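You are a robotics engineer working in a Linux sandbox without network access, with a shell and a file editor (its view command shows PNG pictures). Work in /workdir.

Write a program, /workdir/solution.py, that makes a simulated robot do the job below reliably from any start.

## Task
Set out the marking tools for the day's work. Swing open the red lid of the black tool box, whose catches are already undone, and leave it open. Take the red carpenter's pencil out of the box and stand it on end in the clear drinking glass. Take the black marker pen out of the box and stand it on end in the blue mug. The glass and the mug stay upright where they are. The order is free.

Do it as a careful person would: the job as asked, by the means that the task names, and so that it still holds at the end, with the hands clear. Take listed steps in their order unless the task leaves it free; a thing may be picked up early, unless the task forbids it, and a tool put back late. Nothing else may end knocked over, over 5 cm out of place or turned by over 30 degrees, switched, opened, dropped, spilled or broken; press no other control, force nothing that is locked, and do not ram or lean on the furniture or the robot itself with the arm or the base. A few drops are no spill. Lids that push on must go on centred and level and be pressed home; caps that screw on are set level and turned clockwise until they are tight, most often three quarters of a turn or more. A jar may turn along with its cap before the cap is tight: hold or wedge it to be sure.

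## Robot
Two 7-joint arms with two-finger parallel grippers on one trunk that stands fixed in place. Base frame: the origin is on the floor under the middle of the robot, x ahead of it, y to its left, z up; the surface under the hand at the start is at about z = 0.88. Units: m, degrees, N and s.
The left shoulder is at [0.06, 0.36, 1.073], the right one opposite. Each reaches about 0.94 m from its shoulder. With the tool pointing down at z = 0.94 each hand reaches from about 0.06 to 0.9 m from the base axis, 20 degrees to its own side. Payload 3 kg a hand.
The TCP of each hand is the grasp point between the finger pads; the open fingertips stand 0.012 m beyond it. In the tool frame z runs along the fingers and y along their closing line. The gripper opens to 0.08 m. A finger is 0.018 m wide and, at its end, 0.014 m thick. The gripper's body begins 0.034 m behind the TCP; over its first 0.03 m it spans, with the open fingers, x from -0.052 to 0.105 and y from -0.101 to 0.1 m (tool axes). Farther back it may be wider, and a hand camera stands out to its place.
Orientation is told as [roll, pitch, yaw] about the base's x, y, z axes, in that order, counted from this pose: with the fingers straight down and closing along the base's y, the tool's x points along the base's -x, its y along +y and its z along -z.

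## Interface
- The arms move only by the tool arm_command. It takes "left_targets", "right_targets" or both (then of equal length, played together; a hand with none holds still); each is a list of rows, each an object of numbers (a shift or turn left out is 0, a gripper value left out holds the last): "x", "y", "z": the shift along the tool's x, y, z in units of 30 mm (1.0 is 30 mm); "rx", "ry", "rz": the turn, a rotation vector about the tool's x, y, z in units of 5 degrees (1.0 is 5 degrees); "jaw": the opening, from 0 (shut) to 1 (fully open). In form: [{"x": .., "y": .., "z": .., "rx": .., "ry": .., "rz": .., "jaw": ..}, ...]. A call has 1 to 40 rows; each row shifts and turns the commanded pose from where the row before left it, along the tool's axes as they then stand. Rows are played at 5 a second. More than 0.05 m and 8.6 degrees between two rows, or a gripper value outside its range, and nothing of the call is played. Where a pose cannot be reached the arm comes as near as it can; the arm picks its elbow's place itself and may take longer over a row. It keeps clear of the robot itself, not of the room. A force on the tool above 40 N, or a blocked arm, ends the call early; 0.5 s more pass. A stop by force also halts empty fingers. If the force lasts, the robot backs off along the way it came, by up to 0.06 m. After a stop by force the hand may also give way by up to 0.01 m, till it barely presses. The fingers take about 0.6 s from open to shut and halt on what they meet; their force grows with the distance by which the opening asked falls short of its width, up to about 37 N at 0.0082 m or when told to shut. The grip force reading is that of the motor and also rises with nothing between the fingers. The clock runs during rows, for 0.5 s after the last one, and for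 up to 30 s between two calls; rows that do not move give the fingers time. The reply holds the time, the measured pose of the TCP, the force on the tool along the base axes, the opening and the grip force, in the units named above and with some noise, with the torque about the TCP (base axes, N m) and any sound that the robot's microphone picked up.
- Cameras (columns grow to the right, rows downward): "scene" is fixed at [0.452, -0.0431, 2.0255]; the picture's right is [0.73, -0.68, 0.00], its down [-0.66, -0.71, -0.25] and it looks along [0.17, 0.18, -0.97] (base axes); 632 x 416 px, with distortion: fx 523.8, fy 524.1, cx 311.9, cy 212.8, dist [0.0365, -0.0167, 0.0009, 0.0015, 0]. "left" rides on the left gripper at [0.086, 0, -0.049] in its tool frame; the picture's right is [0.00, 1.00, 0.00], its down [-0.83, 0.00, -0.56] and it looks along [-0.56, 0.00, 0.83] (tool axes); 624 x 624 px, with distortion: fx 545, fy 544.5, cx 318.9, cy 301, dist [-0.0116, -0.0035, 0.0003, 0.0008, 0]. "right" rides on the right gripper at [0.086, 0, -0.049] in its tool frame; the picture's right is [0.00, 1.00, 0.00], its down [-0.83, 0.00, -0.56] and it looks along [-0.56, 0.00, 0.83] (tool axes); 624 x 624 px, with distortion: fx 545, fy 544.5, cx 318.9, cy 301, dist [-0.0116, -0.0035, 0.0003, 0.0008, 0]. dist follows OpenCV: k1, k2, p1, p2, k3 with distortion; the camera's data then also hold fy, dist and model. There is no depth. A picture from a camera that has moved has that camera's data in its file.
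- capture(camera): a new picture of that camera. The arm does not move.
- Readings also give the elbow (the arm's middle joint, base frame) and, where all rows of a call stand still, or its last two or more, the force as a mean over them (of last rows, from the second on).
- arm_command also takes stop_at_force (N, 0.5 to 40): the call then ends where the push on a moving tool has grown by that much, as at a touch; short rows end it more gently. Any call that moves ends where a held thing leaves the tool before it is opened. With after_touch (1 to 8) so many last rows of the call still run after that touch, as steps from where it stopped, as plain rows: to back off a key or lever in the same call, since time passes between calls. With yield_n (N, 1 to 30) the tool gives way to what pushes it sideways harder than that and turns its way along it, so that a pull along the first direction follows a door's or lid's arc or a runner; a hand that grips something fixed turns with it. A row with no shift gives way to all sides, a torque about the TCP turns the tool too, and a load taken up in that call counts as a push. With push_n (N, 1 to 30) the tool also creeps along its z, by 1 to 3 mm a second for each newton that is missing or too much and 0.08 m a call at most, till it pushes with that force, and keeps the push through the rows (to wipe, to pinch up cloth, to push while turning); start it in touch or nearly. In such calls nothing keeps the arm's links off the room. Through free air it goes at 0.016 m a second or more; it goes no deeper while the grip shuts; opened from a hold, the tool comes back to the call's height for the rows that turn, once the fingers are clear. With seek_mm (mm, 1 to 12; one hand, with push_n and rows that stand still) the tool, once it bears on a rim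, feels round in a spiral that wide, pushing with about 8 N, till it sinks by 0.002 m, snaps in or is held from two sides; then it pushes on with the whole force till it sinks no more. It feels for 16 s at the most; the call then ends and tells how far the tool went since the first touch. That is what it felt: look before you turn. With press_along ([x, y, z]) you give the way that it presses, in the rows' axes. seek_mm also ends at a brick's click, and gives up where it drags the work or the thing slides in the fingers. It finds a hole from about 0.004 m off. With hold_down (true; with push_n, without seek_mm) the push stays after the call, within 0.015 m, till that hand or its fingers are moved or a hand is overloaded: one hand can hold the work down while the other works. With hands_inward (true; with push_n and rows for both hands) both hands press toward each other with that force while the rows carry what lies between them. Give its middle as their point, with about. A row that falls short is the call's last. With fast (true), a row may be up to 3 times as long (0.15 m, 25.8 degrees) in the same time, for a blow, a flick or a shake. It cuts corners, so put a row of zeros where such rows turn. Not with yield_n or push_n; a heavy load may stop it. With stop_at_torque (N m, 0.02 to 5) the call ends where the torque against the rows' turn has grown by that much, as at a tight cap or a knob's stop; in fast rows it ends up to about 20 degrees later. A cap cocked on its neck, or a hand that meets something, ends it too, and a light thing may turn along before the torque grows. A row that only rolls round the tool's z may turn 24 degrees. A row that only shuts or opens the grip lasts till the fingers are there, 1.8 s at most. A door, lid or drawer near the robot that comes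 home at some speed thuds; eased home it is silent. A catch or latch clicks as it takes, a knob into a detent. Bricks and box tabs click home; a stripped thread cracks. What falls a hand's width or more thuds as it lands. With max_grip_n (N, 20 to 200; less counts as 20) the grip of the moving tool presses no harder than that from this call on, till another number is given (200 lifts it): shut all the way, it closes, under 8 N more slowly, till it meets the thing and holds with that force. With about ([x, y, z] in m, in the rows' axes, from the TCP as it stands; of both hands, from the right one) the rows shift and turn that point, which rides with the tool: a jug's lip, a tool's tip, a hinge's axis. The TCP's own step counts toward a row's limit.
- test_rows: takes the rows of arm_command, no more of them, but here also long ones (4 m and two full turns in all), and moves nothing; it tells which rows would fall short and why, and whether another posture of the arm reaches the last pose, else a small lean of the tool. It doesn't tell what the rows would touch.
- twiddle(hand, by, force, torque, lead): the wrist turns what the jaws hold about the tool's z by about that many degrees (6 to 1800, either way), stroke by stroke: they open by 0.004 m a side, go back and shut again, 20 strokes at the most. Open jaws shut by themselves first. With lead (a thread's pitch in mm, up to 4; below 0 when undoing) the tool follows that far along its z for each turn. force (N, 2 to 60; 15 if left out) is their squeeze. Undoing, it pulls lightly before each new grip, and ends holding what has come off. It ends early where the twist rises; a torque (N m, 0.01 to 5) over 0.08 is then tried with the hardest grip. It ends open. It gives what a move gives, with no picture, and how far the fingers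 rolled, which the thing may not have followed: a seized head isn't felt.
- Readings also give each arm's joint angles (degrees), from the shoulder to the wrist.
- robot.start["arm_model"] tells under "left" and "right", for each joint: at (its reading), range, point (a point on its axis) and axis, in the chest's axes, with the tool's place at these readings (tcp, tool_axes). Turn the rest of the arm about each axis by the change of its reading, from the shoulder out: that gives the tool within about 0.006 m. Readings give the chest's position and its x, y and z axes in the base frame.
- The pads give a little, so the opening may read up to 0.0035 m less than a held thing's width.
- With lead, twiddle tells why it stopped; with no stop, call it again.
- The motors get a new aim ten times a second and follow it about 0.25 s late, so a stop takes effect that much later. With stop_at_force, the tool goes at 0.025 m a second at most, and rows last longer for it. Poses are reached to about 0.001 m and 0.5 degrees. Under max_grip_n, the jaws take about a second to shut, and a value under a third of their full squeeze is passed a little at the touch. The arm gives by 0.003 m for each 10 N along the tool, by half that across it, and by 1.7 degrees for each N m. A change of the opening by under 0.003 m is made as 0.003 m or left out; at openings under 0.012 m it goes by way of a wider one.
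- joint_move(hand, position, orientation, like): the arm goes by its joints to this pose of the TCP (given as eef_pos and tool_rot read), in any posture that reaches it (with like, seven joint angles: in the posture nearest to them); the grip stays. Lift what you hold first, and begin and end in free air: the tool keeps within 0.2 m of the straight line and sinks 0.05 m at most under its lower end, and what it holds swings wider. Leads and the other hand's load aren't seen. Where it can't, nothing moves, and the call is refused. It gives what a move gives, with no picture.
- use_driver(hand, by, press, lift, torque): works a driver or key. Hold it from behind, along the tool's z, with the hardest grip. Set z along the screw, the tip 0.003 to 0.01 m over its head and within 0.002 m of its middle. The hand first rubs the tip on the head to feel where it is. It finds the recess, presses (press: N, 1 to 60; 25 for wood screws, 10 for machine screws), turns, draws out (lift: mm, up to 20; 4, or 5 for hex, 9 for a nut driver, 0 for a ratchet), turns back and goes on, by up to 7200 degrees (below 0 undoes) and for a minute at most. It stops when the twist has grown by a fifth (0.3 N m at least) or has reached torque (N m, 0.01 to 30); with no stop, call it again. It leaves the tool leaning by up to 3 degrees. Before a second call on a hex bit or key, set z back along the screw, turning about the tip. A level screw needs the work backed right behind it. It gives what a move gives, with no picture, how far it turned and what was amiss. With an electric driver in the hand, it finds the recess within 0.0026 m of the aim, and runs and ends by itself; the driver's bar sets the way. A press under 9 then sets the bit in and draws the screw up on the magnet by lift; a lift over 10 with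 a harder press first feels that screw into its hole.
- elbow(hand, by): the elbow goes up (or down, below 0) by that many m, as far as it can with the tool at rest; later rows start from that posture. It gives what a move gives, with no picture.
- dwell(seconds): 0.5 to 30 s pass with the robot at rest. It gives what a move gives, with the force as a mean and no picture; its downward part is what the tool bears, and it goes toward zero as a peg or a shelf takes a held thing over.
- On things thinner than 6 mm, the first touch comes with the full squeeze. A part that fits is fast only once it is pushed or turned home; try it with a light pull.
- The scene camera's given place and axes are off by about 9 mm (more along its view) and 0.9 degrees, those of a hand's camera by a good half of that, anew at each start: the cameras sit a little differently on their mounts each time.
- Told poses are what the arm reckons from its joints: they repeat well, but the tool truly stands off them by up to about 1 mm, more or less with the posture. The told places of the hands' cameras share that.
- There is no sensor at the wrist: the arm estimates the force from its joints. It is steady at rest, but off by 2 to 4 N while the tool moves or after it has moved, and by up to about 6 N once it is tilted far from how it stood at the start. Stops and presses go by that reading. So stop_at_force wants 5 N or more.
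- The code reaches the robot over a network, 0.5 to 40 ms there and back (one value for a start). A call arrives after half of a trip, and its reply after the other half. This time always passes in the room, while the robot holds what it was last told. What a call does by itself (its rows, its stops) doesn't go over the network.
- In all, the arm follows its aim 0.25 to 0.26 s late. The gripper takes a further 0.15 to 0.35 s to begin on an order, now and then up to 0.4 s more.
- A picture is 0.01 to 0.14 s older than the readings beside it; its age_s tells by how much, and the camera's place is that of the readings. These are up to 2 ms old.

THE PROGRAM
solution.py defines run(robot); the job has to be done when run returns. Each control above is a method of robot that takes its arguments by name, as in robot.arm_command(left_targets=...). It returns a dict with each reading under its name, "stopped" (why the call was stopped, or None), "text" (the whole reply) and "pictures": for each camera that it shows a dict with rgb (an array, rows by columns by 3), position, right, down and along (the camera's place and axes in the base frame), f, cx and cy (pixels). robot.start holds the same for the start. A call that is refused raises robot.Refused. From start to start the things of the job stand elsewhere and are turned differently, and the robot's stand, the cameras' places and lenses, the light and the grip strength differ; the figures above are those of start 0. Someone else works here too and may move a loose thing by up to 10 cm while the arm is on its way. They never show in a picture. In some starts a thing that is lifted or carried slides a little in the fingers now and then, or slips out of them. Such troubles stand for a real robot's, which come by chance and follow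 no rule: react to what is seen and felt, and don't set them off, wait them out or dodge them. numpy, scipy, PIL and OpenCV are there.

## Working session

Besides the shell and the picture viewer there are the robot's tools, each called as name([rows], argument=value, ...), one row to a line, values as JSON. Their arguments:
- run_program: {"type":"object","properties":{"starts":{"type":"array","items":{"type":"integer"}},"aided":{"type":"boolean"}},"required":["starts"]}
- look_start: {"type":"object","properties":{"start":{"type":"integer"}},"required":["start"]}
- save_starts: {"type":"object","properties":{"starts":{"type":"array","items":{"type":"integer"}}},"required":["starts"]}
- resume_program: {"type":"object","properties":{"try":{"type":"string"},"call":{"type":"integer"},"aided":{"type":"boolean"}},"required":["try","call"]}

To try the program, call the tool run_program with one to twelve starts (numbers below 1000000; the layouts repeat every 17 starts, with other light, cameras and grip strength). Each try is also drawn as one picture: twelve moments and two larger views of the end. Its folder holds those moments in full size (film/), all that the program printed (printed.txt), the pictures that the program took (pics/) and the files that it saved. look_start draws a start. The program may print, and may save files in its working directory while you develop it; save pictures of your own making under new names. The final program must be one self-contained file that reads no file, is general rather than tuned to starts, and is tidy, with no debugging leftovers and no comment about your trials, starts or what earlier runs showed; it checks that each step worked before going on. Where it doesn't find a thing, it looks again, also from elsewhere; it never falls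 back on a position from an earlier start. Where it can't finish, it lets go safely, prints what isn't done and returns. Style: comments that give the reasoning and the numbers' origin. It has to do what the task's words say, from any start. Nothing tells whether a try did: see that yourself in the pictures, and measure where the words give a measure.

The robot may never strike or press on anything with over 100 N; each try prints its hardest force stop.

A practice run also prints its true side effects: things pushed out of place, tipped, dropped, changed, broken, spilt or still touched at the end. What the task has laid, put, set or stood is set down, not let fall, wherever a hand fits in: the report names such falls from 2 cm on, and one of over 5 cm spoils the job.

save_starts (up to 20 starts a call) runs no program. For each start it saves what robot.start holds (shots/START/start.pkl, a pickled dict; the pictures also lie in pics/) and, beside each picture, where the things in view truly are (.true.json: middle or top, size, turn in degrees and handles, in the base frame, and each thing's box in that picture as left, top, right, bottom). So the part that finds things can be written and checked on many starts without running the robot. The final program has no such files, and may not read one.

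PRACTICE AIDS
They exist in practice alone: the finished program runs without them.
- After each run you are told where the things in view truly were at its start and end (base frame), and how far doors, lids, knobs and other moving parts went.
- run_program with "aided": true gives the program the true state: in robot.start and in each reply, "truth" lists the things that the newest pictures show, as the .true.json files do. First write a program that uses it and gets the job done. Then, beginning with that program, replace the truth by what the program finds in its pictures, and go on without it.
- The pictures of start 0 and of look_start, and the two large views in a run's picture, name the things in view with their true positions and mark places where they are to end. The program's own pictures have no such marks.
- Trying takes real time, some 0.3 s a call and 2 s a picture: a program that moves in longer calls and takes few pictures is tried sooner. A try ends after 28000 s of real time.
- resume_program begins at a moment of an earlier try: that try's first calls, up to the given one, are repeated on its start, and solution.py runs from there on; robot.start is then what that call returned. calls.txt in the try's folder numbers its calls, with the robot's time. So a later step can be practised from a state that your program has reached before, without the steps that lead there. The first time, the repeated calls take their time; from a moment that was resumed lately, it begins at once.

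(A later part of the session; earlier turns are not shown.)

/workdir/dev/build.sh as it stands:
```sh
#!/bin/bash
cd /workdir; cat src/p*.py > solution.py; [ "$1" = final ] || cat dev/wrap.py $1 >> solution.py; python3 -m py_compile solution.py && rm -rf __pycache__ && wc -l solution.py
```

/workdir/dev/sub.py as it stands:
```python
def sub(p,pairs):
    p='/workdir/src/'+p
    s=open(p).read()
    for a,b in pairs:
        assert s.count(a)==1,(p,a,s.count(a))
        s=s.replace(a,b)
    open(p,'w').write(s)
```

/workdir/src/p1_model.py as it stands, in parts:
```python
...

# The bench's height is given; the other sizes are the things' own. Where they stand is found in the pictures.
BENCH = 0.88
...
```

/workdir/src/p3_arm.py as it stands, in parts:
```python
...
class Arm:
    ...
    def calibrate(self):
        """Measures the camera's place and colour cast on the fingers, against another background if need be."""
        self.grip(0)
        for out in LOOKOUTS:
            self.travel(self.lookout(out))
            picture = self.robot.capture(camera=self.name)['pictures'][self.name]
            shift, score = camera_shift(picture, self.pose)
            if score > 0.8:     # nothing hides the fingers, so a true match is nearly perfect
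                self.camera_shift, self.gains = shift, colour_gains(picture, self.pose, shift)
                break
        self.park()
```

run_program(starts=[74,80,81,89], aided=true)

```text
start 74: the program ran to its end; ended at 227 s after 118 calls; force stops 0; side effects: none; picture: runs/024_start74/film.png
truly, at the start (base frame, m): tool box lid middle [0.777, 0.05, 1.044], turned to -0.0 degrees (shut 0.0, open 105.0); tumbler middle [0.699, 0.401, 0.926], turned -130.0 degrees; mug middle [0.767, -0.399, 0.927], turned -62.0 degrees
truly, at the end (base frame, m): tool box lid middle [0.953, 0.053, 1.099], turned to 105.0 degrees (shut 0.0, open 105.0); carpenter pencil middle [0.696, 0.404, 0.967], turned 34.0 degrees; tumbler middle [0.699, 0.401, 0.926], turned -130.0 degrees; marker pen middle [0.759, -0.384, 0.947], turned -46.0 degrees; mug middle [0.767, -0.399, 0.927], turned -62.0 degrees; left tool box catch middle [0.653, 0.164, 0.96], turned to 100.0 degrees (shut 0.0, open 100.0)
truly, parts that move: tool box lid turns from 0 (shut) to 105 (open) degrees: -0 at the start, -0 to 105 on the way, 105 at the end; left tool box catch turns from 0 (shut) to 100 (open) degrees: 100 at the start, 100 to 100 on the way, 100 at the end; right tool box catch turns from 0 (shut) to 100 (open) degrees: 100 at the start, 100 to 100 on the way, 100 at the end; dowel slides from 0 (shut) to 14 (open) mm: 0 at the start, 0 to 0 on the way, 0 at the end; bench drill chuck turns from 0 (shut) to 360 (open) degrees: -0 at the start, -0 to -0 on the way, -0 at the end; first old screw head turns from 0 (shut) to 360 (open) degrees: 0 at the start, 0 to 0 on the way, 0 at the end; bench impact driver chuck turns from 0 (shut) to 360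 (open) degrees: -0 at the start, -0 to -0 on the way, -0 at the end; cam lock turns from 0 (shut) to 180 (open) degrees: 0 at the start, 0 to 0 on the way, 0 at the end
The lid is open and both pens stand in their cups.

start 80: the program ran to its end; ended at 337 s after 170 calls; force stops 0; side effects: none; picture: runs/024_start80/film.png
truly, at the start (base frame, m): tool box lid middle [0.777, 0.1, 1.044], turned to -0.0 degrees (shut 0.0, open 105.0); tumbler middle [0.698, 0.493, 0.926], turned 114.0 degrees; mug middle [0.681, -0.292, 0.927], turned -91.0 degrees
truly, at the end (base frame, m): tool box lid middle [0.952, 0.101, 1.099], turned to 105.0 degrees (shut 0.0, open 105.0); carpenter pencil middle [0.696, 0.493, 0.967], turned 180.0 degrees; tumbler middle [0.698, 0.493, 0.926], turned 114.0 degrees; marker pen middle [0.679, -0.274, 0.947], turned 90.0 degrees; mug middle [0.681, -0.292, 0.927], turned -91.0 degrees; left tool box catch middle [0.652, 0.214, 0.96], turned to 100.0 degrees (shut 0.0, open 100.0)
truly, parts that move: tool box lid turns from 0 (shut) to 105 (open) degrees: -0 at the start, -0 to 105 on the way, 105 at the end; left tool box catch turns from 0 (shut) to 100 (open) degrees: 100 at the start, 100 to 100 on the way, 100 at the end; right tool box catch turns from 0 (shut) to 100 (open) degrees: 100 at the start, 100 to 100 on the way, 100 at the end; dowel slides from 0 (shut) to 14 (open) mm: 0 at the start, 0 to 0 on the way, 0 at the end; bench drill chuck turns from 0 (shut) to 360 (open) degrees: -0 at the start, -0 to -0 on the way, -0 at the end; first old screw head turns from 0 (shut) to 360 (open) degrees: 0 at the start, 0 to 0 on the way, 0 at the end; second old screw head turns from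 0 (shut) to 360 (open) degrees: -0 at the start, -0 to -0 on the way, -0 at the end; bench impact driver chuck turns from 0 (shut) to 360 (open) degrees: -0 at the start, -0 to -0 on the way, -0 at the end
the fingers came up without the marker
The lid is open and both pens stand in their cups.

start 81: the program ran to its end; ended at 224 s after 117 calls; force stops 0; side effects: none; picture: runs/024_start81/film.png
truly, at the start (base frame, m): tool box lid middle [0.777, 0.0, 1.044], turned to -0.0 degrees (shut 0.0, open 105.0); tumbler middle [0.655, 0.514, 0.926], turned 161.0 degrees; mug middle [0.708, -0.277, 0.927], turned -158.0 degrees
truly, at the end (base frame, m): tool box lid middle [0.951, 0.001, 1.099], turned to 105.0 degrees (shut 0.0, open 105.0); carpenter pencil middle [0.651, 0.515, 0.967], turned -180.0 degrees; tumbler middle [0.655, 0.514, 0.926], turned 161.0 degrees; marker pen middle [0.729, -0.272, 0.947], turned -135.0 degrees; mug middle [0.708, -0.277, 0.927], turned -158.0 degrees
truly, parts that move: tool box lid turns from 0 (shut) to 105 (open) degrees: -0 at the start, -0 to 105 on the way, 105 at the end; right tool box catch turns from 0 (shut) to 100 (open) degrees: 100 at the start, 100 to 100 on the way, 100 at the end; left tool box catch turns from 0 (shut) to 100 (open) degrees: 100 at the start, 100 to 100 on the way, 100 at the end; bench drill chuck turns from 0 (shut) to 360 (open) degrees: -0 at the start, -0 to -0 on the way, -0 at the end; first old screw head turns from 0 (shut) to 360 (open) degrees: 0 at the start, 0 to 0 on the way, 0 at the end; bench impact driver chuck turns from 0 (shut) to 360 (open) degrees: -0 at the start, -0 to -0 on the way, -0 at the end; bench impact driver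 trigger slides from 0 (shut) to 7 (open) mm: -0 at the start, -0 to -0 on the way, -0 at the end; bench impact driver direction switch slides from -4 (shut) to 4 (open) mm: 4 at the start, 4 to 4 on the way, 4 at the end
The lid is open and both pens stand in their cups.

start 89: the program ran to its end; ended at 225 s after 118 calls; force stops 0; side effects: none; picture: runs/024_start89/film.png
truly, at the start (base frame, m): tool box lid middle [0.777, 0.05, 1.044], turned to -0.0 degrees (shut 0.0, open 105.0); tumbler middle [0.634, 0.505, 0.926], turned -56.0 degrees; mug middle [0.755, -0.365, 0.927], turned -97.0 degrees
truly, at the end (base frame, m): tool box lid middle [0.953, 0.057, 1.099], turned to 105.0 degrees (shut 0.0, open 105.0); carpenter pencil middle [0.635, 0.504, 0.967], turned 0.0 degrees; tumbler middle [0.634, 0.505, 0.926], turned -56.0 degrees; marker pen middle [0.754, -0.348, 0.947], turned 135.0 degrees; mug middle [0.755, -0.365, 0.927], turned -97.0 degrees; left tool box catch middle [0.653, 0.168, 0.96], turned to 100.0 degrees (shut 0.0, open 100.0)
truly, parts that move: tool box lid turns from 0 (shut) to 105 (open) degrees: -0 at the start, -0 to 105 on the way, 105 at the end; left tool box catch turns from 0 (shut) to 100 (open) degrees: 100 at the start, 100 to 100 on the way, 100 at the end; right tool box catch turns from 0 (shut) to 100 (open) degrees: 100 at the start, 100 to 100 on the way, 100 at the end; dowel slides from 0 (shut) to 14 (open) mm: 0 at the start, 0 to 0 on the way, 0 at the end; bench drill chuck turns from 0 (shut) to 360 (open) degrees: -0 at the start, -0 to -0 on the way, -0 at the end; bench drill direction switch slides from -4 (shut) to 4 (open) mm: 4 at the start, 4 to 4 on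 the way, 4 at the end; bench drill trigger slides from 0 (shut) to 7 (open) mm: -0 at the start, -0 to -0 on the way, -0 at the end; first old screw head turns from 0 (shut) to 360 (open) degrees: 0 at the start, 0 to 0 on the way, 0 at the end
The lid is open and both pens stand in their cups.
```

```bash
cd /workdir/dev; timeout 100 python3 rep.py 024 'grasp' | sed 's/ #/\n   #/g' | cut -c1-170; grep -n "lifted" ../src/p4_job.py; ls ../runs | tail -5
```

```text
024_start74 M off 2 z [0.887, 1.007] tilt 90 P off 4 z [0.892, 1.042] tilt 90
   #grasp left tcp [-0.0108 0.0537 0.0174] head 0.1892 skew 0. pitch 80 open 0.04 off 0. tail 0.06
   #grasp right tcp [-0.0229 -0.0463 0.0174] head -0.515 skew 0. pitch 80 open 0.04 off 0. tail 0.059
024_start80 M off 3 z [0.887, 1.007] tilt 90 P off 2 z [0.892, 1.042] tilt 90
   #grasp left tcp [-0.0159 0.0465 0.016 ] head -0.7568 skew 0. pitch 90 open 0.04 off -0. tail 0.056 
    39 lower MOVE M [-10.  49.  10.]->[ -4. 128.  10.] yaw 180.0->148.0 tilt 23
   #grasp left tcp [0.0269 0.0823 0.016 ] head 159.2503 skew 190. pitch 90 open 0.08 off 0.0283 tail 0.012 
    65 lower SLIDE P left [30.8 51.  25.6]->[30.5 51.   9. ] tilt 0
   #grasp left tcp [ 0.02 -0.0012 0.016 ] head 157.8492 skew 160. pitch 90 open 0.04 off -0.0014 tail 0.056
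   #grasp right tcp [-0.0201 -0.0486 0.0174] head 9.5138 skew 10. pitch 80 open 0.06 off 0.0021 tail 0.063 
    140 offer SLIDE P right [ 5.8  0.9 12.2]->[ 5.9 -1.1 11. ] tilt 55
024_start81 M off 4 z [0.887, 1.007] tilt 90 P off 4 z [0.892, 1.042] tilt 90
   #grasp left tcp [-0.0166 0.0506 0.016 ] head 0.1498 skew 0. pitch 90 open 0.04 off 0. tail 0.056
   #grasp right tcp [-0.0208 -0.0505 0.016 ] head 0.4519 skew 0. pitch 90 open 0.04 off -0. tail 0.059
024_start89 M off 4 z [0.887, 1.007] tilt 90 P off 1 z [0.892, 1.042] tilt 90
   #grasp left tcp [-0.016 0.0495 0.016 ] head 0.1809 skew 0. pitch 90 open 0.04 off 0. tail 0.056
   #grasp right tcp [-0.0212 -0.0494 0.0174] head -0.4797 skew 0. pitch 80 open 0.04 off 0. tail 0.059
271:                lifted = Pose(at_height(grasp.pose.p, CLEAR + 0.02), grasp.pose.R)  # a margin for a stretched arm
272:                if arm.reaches(*over, *down, lifted):
023_start75
024_start74
024_start80
024_start81
024_start89
```

```bash
cd /workdir/dev; python3 - <<'E'
from sub import sub
sub('p1_model.py',[("# The bench's height is given; the other sizes are the things' own. Where they stand is found in the pictures.",
"# The bench's height is given with the robot, and the things' sizes are measured. Their places come from pictures.")])
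sub('p3_arm.py',[('''        """Measures the camera's place and colour cast on the fingers, against another background if need be."""
''','''        """Measures the camera's place and colour cast on the fingers, against another background if need be.

        Without a good match the told place stays in use; the touches and second looks then have more to make up.
        """
''')])
E
cd ..; dev/build.sh final; awk 'length>120{print FNR": "length}' solution.py; grep -n -i -E "start[s ][0-9]|trial|earlier run|debug|truth|open\(|pickle|TODO" solution.py; sed -n '/^class Job/,/^    # ---- picking/p' solution.py
```

```text
1110 solution.py
class Job:
    """The steps of the job, and what has been seen of the things so far."""

    def __init__(self, robot):
        readings = dict(robot.start)
        self.robot = robot
        self.arms = {arm.side: arm for arm in (Arm(robot, name, readings) for name in ('left', 'right'))}
        self.box = None
        self.cups = {}      # the middle of each cup's rim, as last seen
        self.lying = {}     # the pens that lay under the hand at the last close look
        self.misses = []    # where a pen lay, and the grasp that didn't get it

    def get_ready(self):
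        for arm in self.arms.values():
            arm.calibrate()
        return True

    def tidy_up(self):
        """Parks the hands, the empty one first. A pen that is held across its length goes back into the box.

        One that is held by its end stays in the hand, and stays low: from a lookout it would bounce off the bench
        if it slipped.
        """
        for arm in sorted(self.arms.values(), key=Arm.holds):
            if arm.holds() and not arm.grasp:
                arm.rise()
                continue
            try:
                if arm.holds():
                    self.lay_down(arm)
            finally:
                arm.park()
        return True

    def survey(self, first):
        """Views of the bench: from a hand that waits with a pen, then from the lookouts, beginning on this side."""
        yield from (arm.look() for arm in self.arms.values() if arm.holds())
        for out, side in itertools.product(LOOKOUTS, (first, -first)):
            arm = self.arms[side]
            arm.travel(arm.lookout(out))
            view = arm.look()
            arm.park()
            yield view

    def locate_cup(self, cup, first):
        """Notes where the cup stands, from the first view that shows its rim."""
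        for view in self.survey(first):
            centre, score = find_ring(view, cup, view.origin, 0.32)     # all that the view takes in
            if score > 0.45:
                self.cups[cup] = centre
                return True
        raise Failed(f'no upright {cup.name} is to be seen')

    # ---- the lid

    def locate_shut_box(self):
        """Notes roughly where the box is, from the scene camera or else from the hands."""
        scene = View(self.robot.capture(camera='scene')['pictures']['scene'])
        for view in itertools.chain([scene], self.survey(1)):
            box, share = find_lid(view)
            if share > 0.7:     # a plain patch is easier to mistake than an outline, so more of it has to show
                self.box, _ = fit_box(view, box, 'red', LID_SHAPE, 0)
                return
        raise Failed('the shut lid is nowhere to be seen')

    def keeper_pose(self, arm, angle, off=0.0):
        """The hand that pinches the keeper by its sides, with the lid at this angle, or `off` in front of it.

        The pinch is parallel to the hinge, so the keeper turns between the pads and the hand can stay nearly
        level: steep enough at first to clear the catch, flat enough in the end to reach over the box.
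        """
        R = self.box.axes @ tool(22 - 12 * angle / LID_OPEN)
        pad = R @ [-0.002, 0, 0.006]    # it is pinched near the pads' tip, so that the fingers stay off the lid
        return Pose(self.box.on_lid(KEEPER * [1, arm.side, 1] - off * X, angle) - pad, R)

    def swing_lid(self):
        """Opens the lid and gives the arm that did it."""
        def merit(arm):
            """First that no cup is within half a hand and a cup's radius of its way in, then that it is near."""
            cups = [self.box.local(centre) - KEEPER * [1, arm.side, 1] for centre in self.cups.values()]
            return min([np.hypot(max(x, 0), y) for x, y, _ in cups] + [0.15]), arm.side * self.box.origin[1]

        self.locate_shut_box()
        arm = max(self.arms.values(), key=merit)
        arm.grip(KEEPER_WIDTH + 0.02)
        # From above the keeper, the camera shows two edges of the lid. The scene camera's 0.9 degrees are 15 mm at
        # its distance, so they are sought within 50.
        arm.travel(Pose(self.box.world([-0.15, arm.side * 0.13, 0.3]), self.box.axes @ tool(45)))
        self.box, share = fit_box(arm.look(), self.box, 'red', LID_SHAPE, 0.05)
        if share < 0.5:
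            raise Failed("the lid isn't where it was seen before")
        arm.ease(self.keeper_pose(arm, 0, 0.04))
        # From here only the front edge shows, which tells how far it is and no more. It mirrors the bench, so
        # less of it is red.
        box, share = fit_box(arm.look(), self.box, 'red', LID_SHAPE, 0)
        if share > 0.25:
            self.box = Box(*self.box.world(self.box.local(box.origin) * X)[:2], self.box.yaw)
        try:
            arm.ease(self.keeper_pose(arm, 0, 0.015), self.keeper_pose(arm, 0))
            arm.grip(0, force=20)   # the lightest grip, to let the keeper turn in it
            # Steps of 2.5 degrees keep to the arc. The lid stays up by its own weight, so they end short of the stop.
            for angles in np.split(np.linspace(2.5, LID_OPEN - 1, 42), 3):
                if abs(arm.width - KEEPER_WIDTH) > 0.005:
                    raise Failed("the fingers don't hold the lid's keeper")
                arm.go(*[self.keeper_pose(arm, angle) for angle in angles])
        finally:
            arm.grip(KEEPER_WIDTH + 0.02)
            arm.go(arm.shifted(-0.07 * arm.pose.R[:, 2]))
        return arm

    def look_into_box(self, arm):
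        """A view from high enough to show the box's whole rim. Its place is taken anew, as it may have moved."""
        arm.travel(Pose(self.box.world([-0.085, 0, 0.41]), self.box.axes @ tool(50)))
        view = arm.look()
        box, share = fit_box(view, self.box, 'dark', BODY_SHAPE, 0.1)
        if share > 0.6:
            self.box = box
        return view

    def open_lid(self):
        """Leaves the lid open; tells whether it is seen to be."""
        if self.box is not None and shows_open_lid(self.look_into_box(self.arms[1]), self.box):
            return True
        self.tidy_up()
        return shows_open_lid(self.look_into_box(self.swing_lid()), self.box)

    # ---- picking up and laying down
```

run_program(starts=[100,101,102,103,104,105,106,107,108,109,110,111])

```text
start 100: the program ran to its end; ended at 224 s after 117 calls; force stops 0; side effects: none; picture: runs/025_start100/film.png
truly, at the start (base frame, m): tool box lid middle [0.727, 0.05, 1.044], turned to -0.0 degrees (shut 0.0, open 105.0); tumbler middle [0.656, 0.554, 0.926], turned 102.0 degrees; mug middle [0.672, -0.445, 0.927], turned 62.0 degrees
truly, at the end (base frame, m): tool box lid middle [0.902, 0.059, 1.099], turned to 105.0 degrees (shut 0.0, open 105.0); carpenter pencil middle [0.653, 0.551, 0.967], turned -90.0 degrees; tumbler middle [0.656, 0.554, 0.926], turned 102.0 degrees; marker pen middle [0.664, -0.462, 0.947], turned 180.0 degrees; mug middle [0.672, -0.445, 0.927], turned 62.0 degrees; left tool box catch middle [0.602, 0.17, 0.96], turned to 100.0 degrees (shut 0.0, open 100.0); bench drill chuck middle [0.9, -0.367, 1.096], turned to -0.0 degrees (shut 0.0, open 360.0)
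truly, parts that move: tool box lid turns from 0 (shut) to 105 (open) degrees: -0 at the start, -0 to 105 on the way, 105 at the end; left tool box catch turns from 0 (shut) to 100 (open) degrees: 100 at the start, 100 to 100 on the way, 100 at the end; bench drill direction switch slides from -4 (shut) to 4 (open) mm: 4 at the start, 4 to 4 on the way, 4 at the end; bench drill chuck turns from 0 (shut) to 360 (open) degrees: -0 at the start, -0 to -0 on the way, -0 at the end; right tool box catch turns from 0 (shut) to 100 (open) degrees: 100 at the start, 100 to 100 on the way, 100 at the end; dowel slides from 0 (shut) to 14 (open) mm: 0 at the start, 0 to 0 on the way, 0 at the end; first old screw head turns from 0 (shut) to 360 (open) degrees: 0 at the start, 0 to 0 on the way, 0 at the end; bench impact driver chuck turns from 0 (shut) to 360 (open) degrees: -0 at the start, -0 to -0 on the way, -0 at the end
The lid is open and both pens stand in their cups.

start 101: the program ran to its end; ended at 223 s after 117 calls; force stops 0; side effects: none; picture: runs/025_start101/film.png
truly, at the start (base frame, m): tool box lid middle [0.727, -0.05, 1.044], turned to -0.0 degrees (shut 0.0, open 105.0); tumbler middle [0.602, 0.401, 0.926], turned 109.0 degrees; mug middle [0.553, -0.378, 0.927], turned 136.0 degrees; right tool box catch middle [0.602, -0.162, 0.96], turned to 100.0 degrees (shut 0.0, open 100.0)
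truly, at the end (base frame, m): tool box lid middle [0.902, -0.055, 1.099], turned to 105.0 degrees (shut 0.0, open 105.0); carpenter pencil middle [0.599, 0.403, 0.967], turned 159.0 degrees; tumbler middle [0.602, 0.401, 0.926], turned 109.0 degrees; marker pen middle [0.566, -0.389, 0.947], turned -135.0 degrees; mug middle [0.553, -0.378, 0.927], turned 136.0 degrees; right tool box catch middle [0.601, -0.166, 0.96], turned to 100.0 degrees (shut 0.0, open 100.0)
truly, parts that move: tool box lid turns from 0 (shut) to 105 (open) degrees: -0 at the start, -0 to 105 on the way, 105 at the end; right tool box catch turns from 0 (shut) to 100 (open) degrees: 100 at the start, 100 to 100 on the way, 100 at the end; left tool box catch turns from 0 (shut) to 100 (open) degrees: 100 at the start, 100 to 100 on the way, 100 at the end; bench drill chuck turns from 0 (shut) to 360 (open) degrees: -0 at the start, -0 to -0 on the way, -0 at the end; first old screw head turns from 0 (shut) to 360 (open) degrees: 0 at the start, 0 to 0 on the way, 0 at the end; dowel slides from 0 (shut) to 14 (open) mm: 0 at the start, 0 to 0 on the way, 0 at the end; cam lock turns from 0 (shut) to 180 (open) degrees: 0 at the start, 0 to 0 on the way, 0 at the end
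The lid is open and both pens stand in their cups.

start 102: the program ran to its end; ended at 222 s after 117 calls; force stops 0; side effects: none; picture: runs/025_start102/film.png
truly, at the start (base frame, m): tool box lid middle [0.727, 0.1, 1.044], turned to -0.0 degrees (shut 0.0, open 105.0); tumbler middle [0.6, 0.432, 0.926], turned 143.0 degrees; mug middle [0.64, -0.284, 0.927], turned 168.0 degrees
truly, at the end (base frame, m): tool box lid middle [0.902, 0.106, 1.099], turned to 105.0 degrees (shut 0.0, open 105.0); carpenter pencil middle [0.599, 0.431, 0.967], turned -5.0 degrees; tumbler middle [0.6, 0.432, 0.926], turned 143.0 degrees; marker pen middle [0.659, -0.29, 0.947], turned -45.0 degrees; mug middle [0.64, -0.284, 0.927], turned 168.0 degrees; left tool box catch middle [0.602, 0.217, 0.96], turned to 100.0 degrees (shut 0.0, open 100.0); bench drill direction switch middle [0.868, -0.394, 1.067], slid to 0.004 (shut -0.004, open 0.004); bench drill chuck middle [0.9, -0.317, 1.096], turned to -0.0 degrees (shut 0.0, open 360.0); bench drill middle [0.87, -0.401, 1.032], turned 70.0 degrees
truly, parts that move: tool box lid turns from 0 (shut) to 105 (open) degrees: -0 at the start, -0 to 105 on the way, 105 at the end; left tool box catch turns from 0 (shut) to 100 (open) degrees: 100 at the start, 100 to 100 on the way, 100 at the end; bench drill direction switch slides from -4 (shut) to 4 (open) mm: 4 at the start, 4 to 4 on the way, 4 at the end; bench drill chuck turns from 0 (shut) to 360 (open) degrees: -0 at the start, -0 to -0 on the way, -0 at the end; right tool box catch turns from 0 (shut) to 100 (open) degrees: 100 at the start, 100 to 100 on the way, 100 at the end; dowel slides from 0 (shut) to 14 (open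) mm: 0 at the start, 0 to 0 on the way, 0 at the end; first old screw head turns from 0 (shut) to 360 (open) degrees: 0 at the start, 0 to 0 on the way, 0 at the end; bench drill trigger slides from 0 (shut) to 7 (open) mm: -0 at the start, -0 to -0 on the way, -0 at the end
The lid is open and both pens stand in their cups.

start 103: the program ran to its end; ended at 270 s after 135 calls; force stops 0; side effects: none; picture: runs/025_start103/film.png
truly, at the start (base frame, m): tool box lid middle [0.727, 0.05, 1.044], turned to -0.0 degrees (shut 0.0, open 105.0); tumbler middle [0.691, 0.548, 0.926], turned 8.0 degrees; mug middle [0.684, -0.451, 0.927], turned 45.0 degrees; right tool box catch middle [0.602, -0.062, 0.96], turned to 100.0 degrees (shut 0.0, open 100.0)
truly, at the end (base frame, m): tool box lid middle [0.902, 0.05, 1.099], turned to 105.0 degrees (shut 0.0, open 105.0); carpenter pencil middle [0.689, 0.549, 0.967], turned -129.0 degrees; tumbler middle [0.691, 0.548, 0.926], turned 8.0 degrees; marker pen middle [0.667, -0.465, 0.947], turned -111.0 degrees; mug middle [0.684, -0.451, 0.927], turned 45.0 degrees; left tool box catch middle [0.602, 0.163, 0.96], turned to 100.0 degrees (shut 0.0, open 100.0); bench drill chuck middle [0.9, -0.367, 1.096], turned to -0.0 degrees (shut 0.0, open 360.0)
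truly, parts that move: tool box lid turns from 0 (shut) to 105 (open) degrees: -0 at the start, -0 to 105 on the way, 105 at the end; right tool box catch turns from 0 (shut) to 100 (open) degrees: 100 at the start, 100 to 100 on the way, 100 at the end; left tool box catch turns from 0 (shut) to 100 (open) degrees: 100 at the start, 100 to 100 on the way, 100 at the end; bench drill direction switch slides from -4 (shut) to 4 (open) mm: 4 at the start, 4 to 4 on the way, 4 at the end; bench drill chuck turns from 0 (shut) to 360 (open) degrees: -0 at the start, -0 to -0 on the way, -0 at the end; dowel slides from 0 (shut) to 14 (open) mm: 0 at the start, 0 to 0 on the way, 0 at the end; first old screw head turns from 0 (shut) to 360 (open) degrees: 0 at the start, 0 to 0 on the way, 0 at the end; bench impact driver chuck turns from 0 (shut) to 360 (open) degrees: -0 at the start, -0 to -0 on the way, -0 at the end
the fingers came up without the marker
The lid is open and both pens stand in their cups.

start 104: the program ran to its end; ended at 223 s after 117 calls; force stops 0; side effects: none; picture: runs/025_start104/film.png
truly, at the start (base frame, m): tool box lid middle [0.727, 0.05, 1.044], turned to -0.0 degrees (shut 0.0, open 105.0); tumbler middle [0.567, 0.582, 0.926], turned 64.0 degrees; mug middle [0.692, -0.323, 0.927], turned 35.0 degrees
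truly, at the end (base frame, m): tool box lid middle [0.902, 0.054, 1.099], turned to 105.0 degrees (shut 0.0, open 105.0); carpenter pencil middle [0.567, 0.583, 0.967], turned -97.0 degrees; tumbler middle [0.567, 0.582, 0.926], turned 64.0 degrees; marker pen middle [0.675, -0.334, 0.947], turned 135.0 degrees; mug middle [0.692, -0.323, 0.927], turned 35.0 degrees; left tool box catch middle [0.602, 0.165, 0.96], turned to 100.0 degrees (shut 0.0, open 100.0)
truly, parts that move: tool box lid turns from 0 (shut) to 105 (open) degrees: -0 at the start, -0 to 105 on the way, 105 at the end; left tool box catch turns from 0 (shut) to 100 (open) degrees: 100 at the start, 100 to 100 on the way, 100 at the end; bench drill chuck turns from 0 (shut) to 360 (open) degrees: -0 at the start, -0 to -0 on the way, -0 at the end; right tool box catch turns from 0 (shut) to 100 (open) degrees: 100 at the start, 100 to 100 on the way, 100 at the end; dowel slides from 0 (shut) to 14 (open) mm: 0 at the start, 0 to 0 on the way, 0 at the end; first old screw head turns from 0 (shut) to 360 (open) degrees: 0 at the start, 0 to 0 on the way, 0 at the end; cam lock turns from 0 (shut) to 180 (open) degrees: 0 at the start, 0 to 0 on the way, 0 at the end; bench drill direction switch slides from -4 (shut) to 4 (open) mm: 4 at the start, 4 to 4 on the way, 4 at the end
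The lid is open and both pens stand in their cups.

start 105: the program ran to its end; ended at 266 s after 135 calls; force stops 0; side effects: none; picture: runs/025_start105/film.png
truly, at the start (base frame, m): tool box lid middle [0.727, 0.0, 1.044], turned to -0.0 degrees (shut 0.0, open 105.0); tumbler middle [0.525, 0.164, 0.926], turned 143.0 degrees; mug middle [0.717, -0.476, 0.927], turned -45.0 degrees; left tool box catch middle [0.602, 0.112, 0.96], turned to 100.0 degrees (shut 0.0, open 100.0)
truly, at the end (base frame, m): tool box lid middle [0.903, 0.0, 1.099], turned to 105.0 degrees (shut 0.0, open 105.0); carpenter pencil middle [0.527, 0.16, 0.967], turned -90.0 degrees; tumbler middle [0.525, 0.164, 0.926], turned 143.0 degrees; marker pen middle [0.707, -0.462, 0.947], turned 45.0 degrees; mug middle [0.717, -0.476, 0.927], turned -44.0 degrees; bench drill chuck middle [0.9, -0.417, 1.096], turned to -0.0 degrees (shut 0.0, open 360.0); bench drill direction switch middle [0.868, -0.494, 1.067], slid to 0.004 (shut -0.004, open 0.004); right tool box catch middle [0.604, -0.115, 0.96], turned to 100.0 degrees (shut 0.0, open 100.0)
truly, parts that move: tool box lid turns from 0 (shut) to 105 (open) degrees: -0 at the start, -0 to 105 on the way, 105 at the end; left tool box catch turns from 0 (shut) to 100 (open) degrees: 100 at the start, 100 to 100 on the way, 100 at the end; bench drill chuck turns from 0 (shut) to 360 (open) degrees: -0 at the start, -0 to -0 on the way, -0 at the end; bench drill direction switch slides from -4 (shut) to 4 (open) mm: 4 at the start, 4 to 4 on the way, 4 at the end; right tool box catch turns from 0 (shut) to 100 (open) degrees: 100 at the start, 100 to 100 on the way, 100 at the end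; first old screw head turns from 0 (shut) to 360 (open) degrees: 0 at the start, 0 to 0 on the way, 0 at the end; dowel slides from 0 (shut) to 14 (open) mm: 0 at the start, 0 to 0 on the way, 0 at the end; bench drill trigger slides from 0 (shut) to 7 (open) mm: -0 at the start, -0 to -0 on the way, -0 at the end
the fingers came up without the marker
The lid is open and both pens stand in their cups.

start 106: the program ran to its end; ended at 221 s after 118 calls; force stops 0; side effects: none; picture: runs/025_start106/film.png
truly, at the start (base frame, m): tool box lid middle [0.777, 0.05, 1.044], turned to -0.0 degrees (shut 0.0, open 105.0); tumbler middle [0.634, 0.505, 0.926], turned -56.0 degrees; mug middle [0.755, -0.366, 0.927], turned -97.0 degrees
truly, at the end (base frame, m): tool box lid middle [0.953, 0.052, 1.099], turned to 105.0 degrees (shut 0.0, open 105.0); carpenter pencil middle [0.634, 0.506, 0.967], turned -34.0 degrees; tumbler middle [0.634, 0.505, 0.926], turned -56.0 degrees; marker pen middle [0.758, -0.349, 0.947], turned 45.0 degrees; mug middle [0.755, -0.366, 0.927], turned -97.0 degrees; left tool box catch middle [0.653, 0.165, 0.96], turned to 100.0 degrees (shut 0.0, open 100.0)
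truly, parts that move: tool box lid turns from 0 (shut) to 105 (open) degrees: -0 at the start, -0 to 105 on the way, 105 at the end; left tool box catch turns from 0 (shut) to 100 (open) degrees: 100 at the start, 100 to 100 on the way, 100 at the end; right tool box catch turns from 0 (shut) to 100 (open) degrees: 100 at the start, 100 to 100 on the way, 100 at the end; dowel slides from 0 (shut) to 14 (open) mm: 0 at the start, 0 to 0 on the way, 0 at the end; bench drill chuck turns from 0 (shut) to 360 (open) degrees: -0 at the start, -0 to -0 on the way, -0 at the end; bench drill direction switch slides from -4 (shut) to 4 (open) mm: 4 at the start, 4 to 4 on the way, 4 at the end; bench drill trigger slides from 0 (shut) to 7 (open) mm: -0 at the start, -0 to -0 on the way, -0 at the end; first old screw head turns from 0 (shut) to 360 (open) degrees: 0 at the start, 0 to 0 on the way, 0 at the end
The lid is open and both pens stand in their cups.

start 107: the program ran to its end; ended at 221 s after 117 calls; force stops 0; side effects: none; picture: runs/025_start107/film.png
truly, at the start (base frame, m): tool box lid middle [0.727, 0.05, 1.044], turned to -0.0 degrees (shut 0.0, open 105.0); tumbler middle [0.652, 0.339, 0.926], turned -65.0 degrees; mug middle [0.664, -0.31, 0.927], turned -21.0 degrees
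truly, at the end (base frame, m): tool box lid middle [0.902, 0.052, 1.099], turned to 105.0 degrees (shut 0.0, open 105.0); carpenter pencil middle [0.649, 0.339, 0.967], turned -180.0 degrees; tumbler middle [0.652, 0.339, 0.926], turned -65.0 degrees; marker pen middle [0.647, -0.306, 0.947], turned 45.0 degrees; mug middle [0.664, -0.31, 0.927], turned -21.0 degrees; left tool box catch middle [0.602, 0.166, 0.96], turned to 100.0 degrees (shut 0.0, open 100.0); bench drill chuck middle [0.9, -0.367, 1.096], turned to -0.0 degrees (shut 0.0, open 360.0)
truly, parts that move: tool box lid turns from 0 (shut) to 105 (open) degrees: -0 at the start, -0 to 105 on the way, 105 at the end; left tool box catch turns from 0 (shut) to 100 (open) degrees: 100 at the start, 100 to 100 on the way, 100 at the end; bench drill direction switch slides from -4 (shut) to 4 (open) mm: 4 at the start, 4 to 4 on the way, 4 at the end; bench drill chuck turns from 0 (shut) to 360 (open) degrees: -0 at the start, -0 to -0 on the way, -0 at the end; right tool box catch turns from 0 (shut) to 100 (open) degrees: 100 at the start, 100 to 100 on the way, 100 at the end; dowel slides from 0 (shut) to 14 (open) mm: 0 at the start, 0 to 0 on the way, 0 at the end; first old screw head turns from 0 (shut) to 360 (open) degrees: 0 at the start, 0 to 0 on the way, 0 at the end; cam lock turns from 0 (shut) to 180 (open) degrees: 0 at the start, 0 to 0 on the way, 0 at the end
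The lid is open and both pens stand in their cups.

start 108: the program ran to its end; ended at 224 s after 118 calls; force stops 0; side effects: none; picture: runs/025_start108/film.png
truly, at the start (base frame, m): tool box lid middle [0.777, 0.05, 1.044], turned to -0.0 degrees (shut 0.0, open 105.0); tumbler middle [0.699, 0.401, 0.926], turned -130.0 degrees; mug middle [0.767, -0.4, 0.927], turned -62.0 degrees
truly, at the end (base frame, m): tool box lid middle [0.952, 0.051, 1.099], turned to 105.0 degrees (shut 0.0, open 105.0); carpenter pencil middle [0.694, 0.4, 0.967], turned 0.0 degrees; tumbler middle [0.699, 0.401, 0.926], turned -130.0 degrees; marker pen middle [0.76, -0.387, 0.947], turned -45.0 degrees; mug middle [0.767, -0.4, 0.927], turned -62.0 degrees; left tool box catch middle [0.652, 0.162, 0.96], turned to 100.0 degrees (shut 0.0, open 100.0)
truly, parts that move: tool box lid turns from 0 (shut) to 105 (open) degrees: -0 at the start, -0 to 105 on the way, 105 at the end; left tool box catch turns from 0 (shut) to 100 (open) degrees: 100 at the start, 100 to 100 on the way, 100 at the end; right tool box catch turns from 0 (shut) to 100 (open) degrees: 100 at the start, 100 to 100 on the way, 100 at the end; dowel slides from 0 (shut) to 14 (open) mm: 0 at the start, 0 to 0 on the way, 0 at the end; bench drill chuck turns from 0 (shut) to 360 (open) degrees: -0 at the start, -0 to -0 on the way, -0 at the end; first old screw head turns from 0 (shut) to 360 (open) degrees: 0 at the start, 0 to 0 on the way, 0 at the end; bench impact driver chuck turns from 0 (shut) to 360 (open) degrees: -0 at the start, -0 to -0 on the way, -0 at the end; bench impact driver trigger slides from 0 (shut) to 7 (open) mm: -0 at the start,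 -0 to -0 on the way, -0 at the end
The lid is open and both pens stand in their cups.

start 109: the program ran to its end; ended at 220 s after 117 calls; force stops 0; side effects: none; picture: runs/025_start109/film.png
truly, at the start (base frame, m): tool box lid middle [0.727, 0.05, 1.044], turned to -0.0 degrees (shut 0.0, open 105.0); tumbler middle [0.711, 0.462, 0.926], turned 135.0 degrees; mug middle [0.726, -0.473, 0.927], turned 28.0 degrees
truly, at the end (base frame, m): tool box lid middle [0.903, 0.055, 1.099], turned to 105.0 degrees (shut 0.0, open 105.0); carpenter pencil middle [0.709, 0.464, 0.967], turned 0.0 degrees; tumbler middle [0.711, 0.462, 0.926], turned 135.0 degrees; marker pen middle [0.71, -0.484, 0.947], turned 90.0 degrees; mug middle [0.726, -0.473, 0.927], turned 28.0 degrees; left tool box catch middle [0.603, 0.169, 0.96], turned to 100.0 degrees (shut 0.0, open 100.0); bench drill direction switch middle [0.868, -0.444, 1.067], slid to 0.004 (shut -0.004, open 0.004); bench drill chuck middle [0.9, -0.367, 1.096], turned to -0.0 degrees (shut 0.0, open 360.0)
truly, parts that move: tool box lid turns from 0 (shut) to 105 (open) degrees: -0 at the start, -0 to 105 on the way, 105 at the end; left tool box catch turns from 0 (shut) to 100 (open) degrees: 100 at the start, 100 to 100 on the way, 100 at the end; bench drill direction switch slides from -4 (shut) to 4 (open) mm: 4 at the start, 4 to 4 on the way, 4 at the end; bench drill chuck turns from 0 (shut) to 360 (open) degrees: -0 at the start, -0 to -0 on the way, -0 at the end; right tool box catch turns from 0 (shut) to 100 (open) degrees: 100 at the start, 100 to 100 on the way, 100 at the end; dowel slides from 0 (shut) to 14 (open) mm: 0 at the start, 0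 to 0 on the way, 0 at the end; first old screw head turns from 0 (shut) to 360 (open) degrees: 0 at the start, 0 to 0 on the way, 0 at the end; cam lock turns from 0 (shut) to 180 (open) degrees: 0 at the start, 0 to 0 on the way, 0 at the end
The lid is open and both pens stand in their cups.

start 110: the program ran to its end; ended at 222 s after 117 calls; force stops 0; side effects: none; picture: runs/025_start110/film.png
truly, at the start (base frame, m): tool box lid middle [0.727, 0.1, 1.044], turned to -0.0 degrees (shut 0.0, open 105.0); tumbler middle [0.545, 0.588, 0.926], turned -104.0 degrees; mug middle [0.615, -0.18, 0.927], turned 22.0 degrees; left tool box catch middle [0.602, 0.212, 0.96], turned to 100.0 degrees (shut 0.0, open 100.0)
truly, at the end (base frame, m): tool box lid middle [0.901, 0.102, 1.099], turned to 105.0 degrees (shut 0.0, open 105.0); carpenter pencil middle [0.55, 0.589, 0.967], turned -25.0 degrees; tumbler middle [0.545, 0.588, 0.926], turned -104.0 degrees; marker pen middle [0.598, -0.184, 0.947], turned -180.0 degrees; mug middle [0.615, -0.18, 0.927], turned 22.0 degrees; left tool box catch middle [0.601, 0.213, 0.96], turned to 100.0 degrees (shut 0.0, open 100.0); bench drill direction switch middle [0.868, -0.394, 1.067], slid to 0.004 (shut -0.004, open 0.004); bench drill chuck middle [0.9, -0.317, 1.096], turned to -0.0 degrees (shut 0.0, open 360.0); bench drill trigger middle [0.879, -0.375, 1.05], slid to -0.0 (shut 0.0, open 0.007); bench drill middle [0.869, -0.401, 1.032], turned 70.0 degrees
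truly, parts that move: tool box lid turns from 0 (shut) to 105 (open) degrees: -0 at the start, -0 to 105 on the way, 105 at the end; left tool box catch turns from 0 (shut) to 100 (open) degrees: 100 at the start, 100 to 100 on the way, 100 at the end; bench drill direction switch slides from -4 (shut) to 4 (open) mm: 4 at the start, 4 to 4 on the way, 4 at the end; bench drill chuck turns from 0 (shut) to 360 (open) degrees: -0 at the start, -0 to -0 on the way, -0 at the end; bench drill trigger slides from 0 (shut) to 7 (open) mm: -0 at the start, -0 to -0 on the way, -0 at the end; right tool box catch turns from 0 (shut) to 100 (open) degrees: 100 at the start, 100 to 100 on the way, 100 at the end; dowel slides from 0 (shut) to 14 (open) mm: 0 at the start, 0 to 0 on the way, 0 at the end; first old screw head turns from 0 (shut) to 360 (open) degrees: 0 at the start, 0 to 0 on the way, 0 at the end
The lid is open and both pens stand in their cups.

start 111: the program ran to its end; ended at 223 s after 117 calls; force stops 0; side effects: none; picture: runs/025_start111/film.png
truly, at the start (base frame, m): tool box lid middle [0.727, 0.05, 1.044], turned to -0.0 degrees (shut 0.0, open 105.0); tumbler middle [0.571, 0.34, 0.926], turned 135.0 degrees; mug middle [0.727, -0.397, 0.927], turned -120.0 degrees; left tool box catch middle [0.602, 0.162, 0.96], turned to 100.0 degrees (shut 0.0, open 100.0)
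truly, at the end (base frame, m): tool box lid middle [0.903, 0.055, 1.099], turned to 105.0 degrees (shut 0.0, open 105.0); carpenter pencil middle [0.57, 0.338, 0.967], turned 29.0 degrees; tumbler middle [0.571, 0.34, 0.926], turned 135.0 degrees; marker pen middle [0.741, -0.381, 0.947], turned 3.0 degrees; mug middle [0.727, -0.397, 0.927], turned -120.0 degrees; left tool box catch middle [0.603, 0.167, 0.96], turned to 100.0 degrees (shut 0.0, open 100.0); bench drill direction switch middle [0.868, -0.444, 1.067], slid to 0.004 (shut -0.004, open 0.004); bench drill chuck middle [0.9, -0.367, 1.096], turned to -0.0 degrees (shut 0.0, open 360.0)
truly, parts that move: tool box lid turns from 0 (shut) to 105 (open) degrees: -0 at the start, -0 to 105 on the way, 105 at the end; left tool box catch turns from 0 (shut) to 100 (open) degrees: 100 at the start, 100 to 100 on the way, 100 at the end; bench drill direction switch slides from -4 (shut) to 4 (open) mm: 4 at the start, 4 to 4 on the way, 4 at the end; bench drill chuck turns from 0 (shut) to 360 (open) degrees: -0 at the start, -0 to -0 on the way, -0 at the end; right tool box catch turns from 0 (shut) to 100 (open) degrees: 100 at the start, 100 to 100 on the way, 100 at the end; dowel slides from 0 (shut) to 14 (open) mm: 0 at the start, 0 to 0 on the way, 0 at the end; first old screw head turns from 0 (shut) to 360 (open) degrees: 0 at the start, 0 to 0 on the way, 0 at the end; bench drill trigger slides from 0 (shut) to 7 (open) mm: -0 at the start, -0 to -0 on the way, -0 at the end
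The lid is open and both pens stand in their cups.
```

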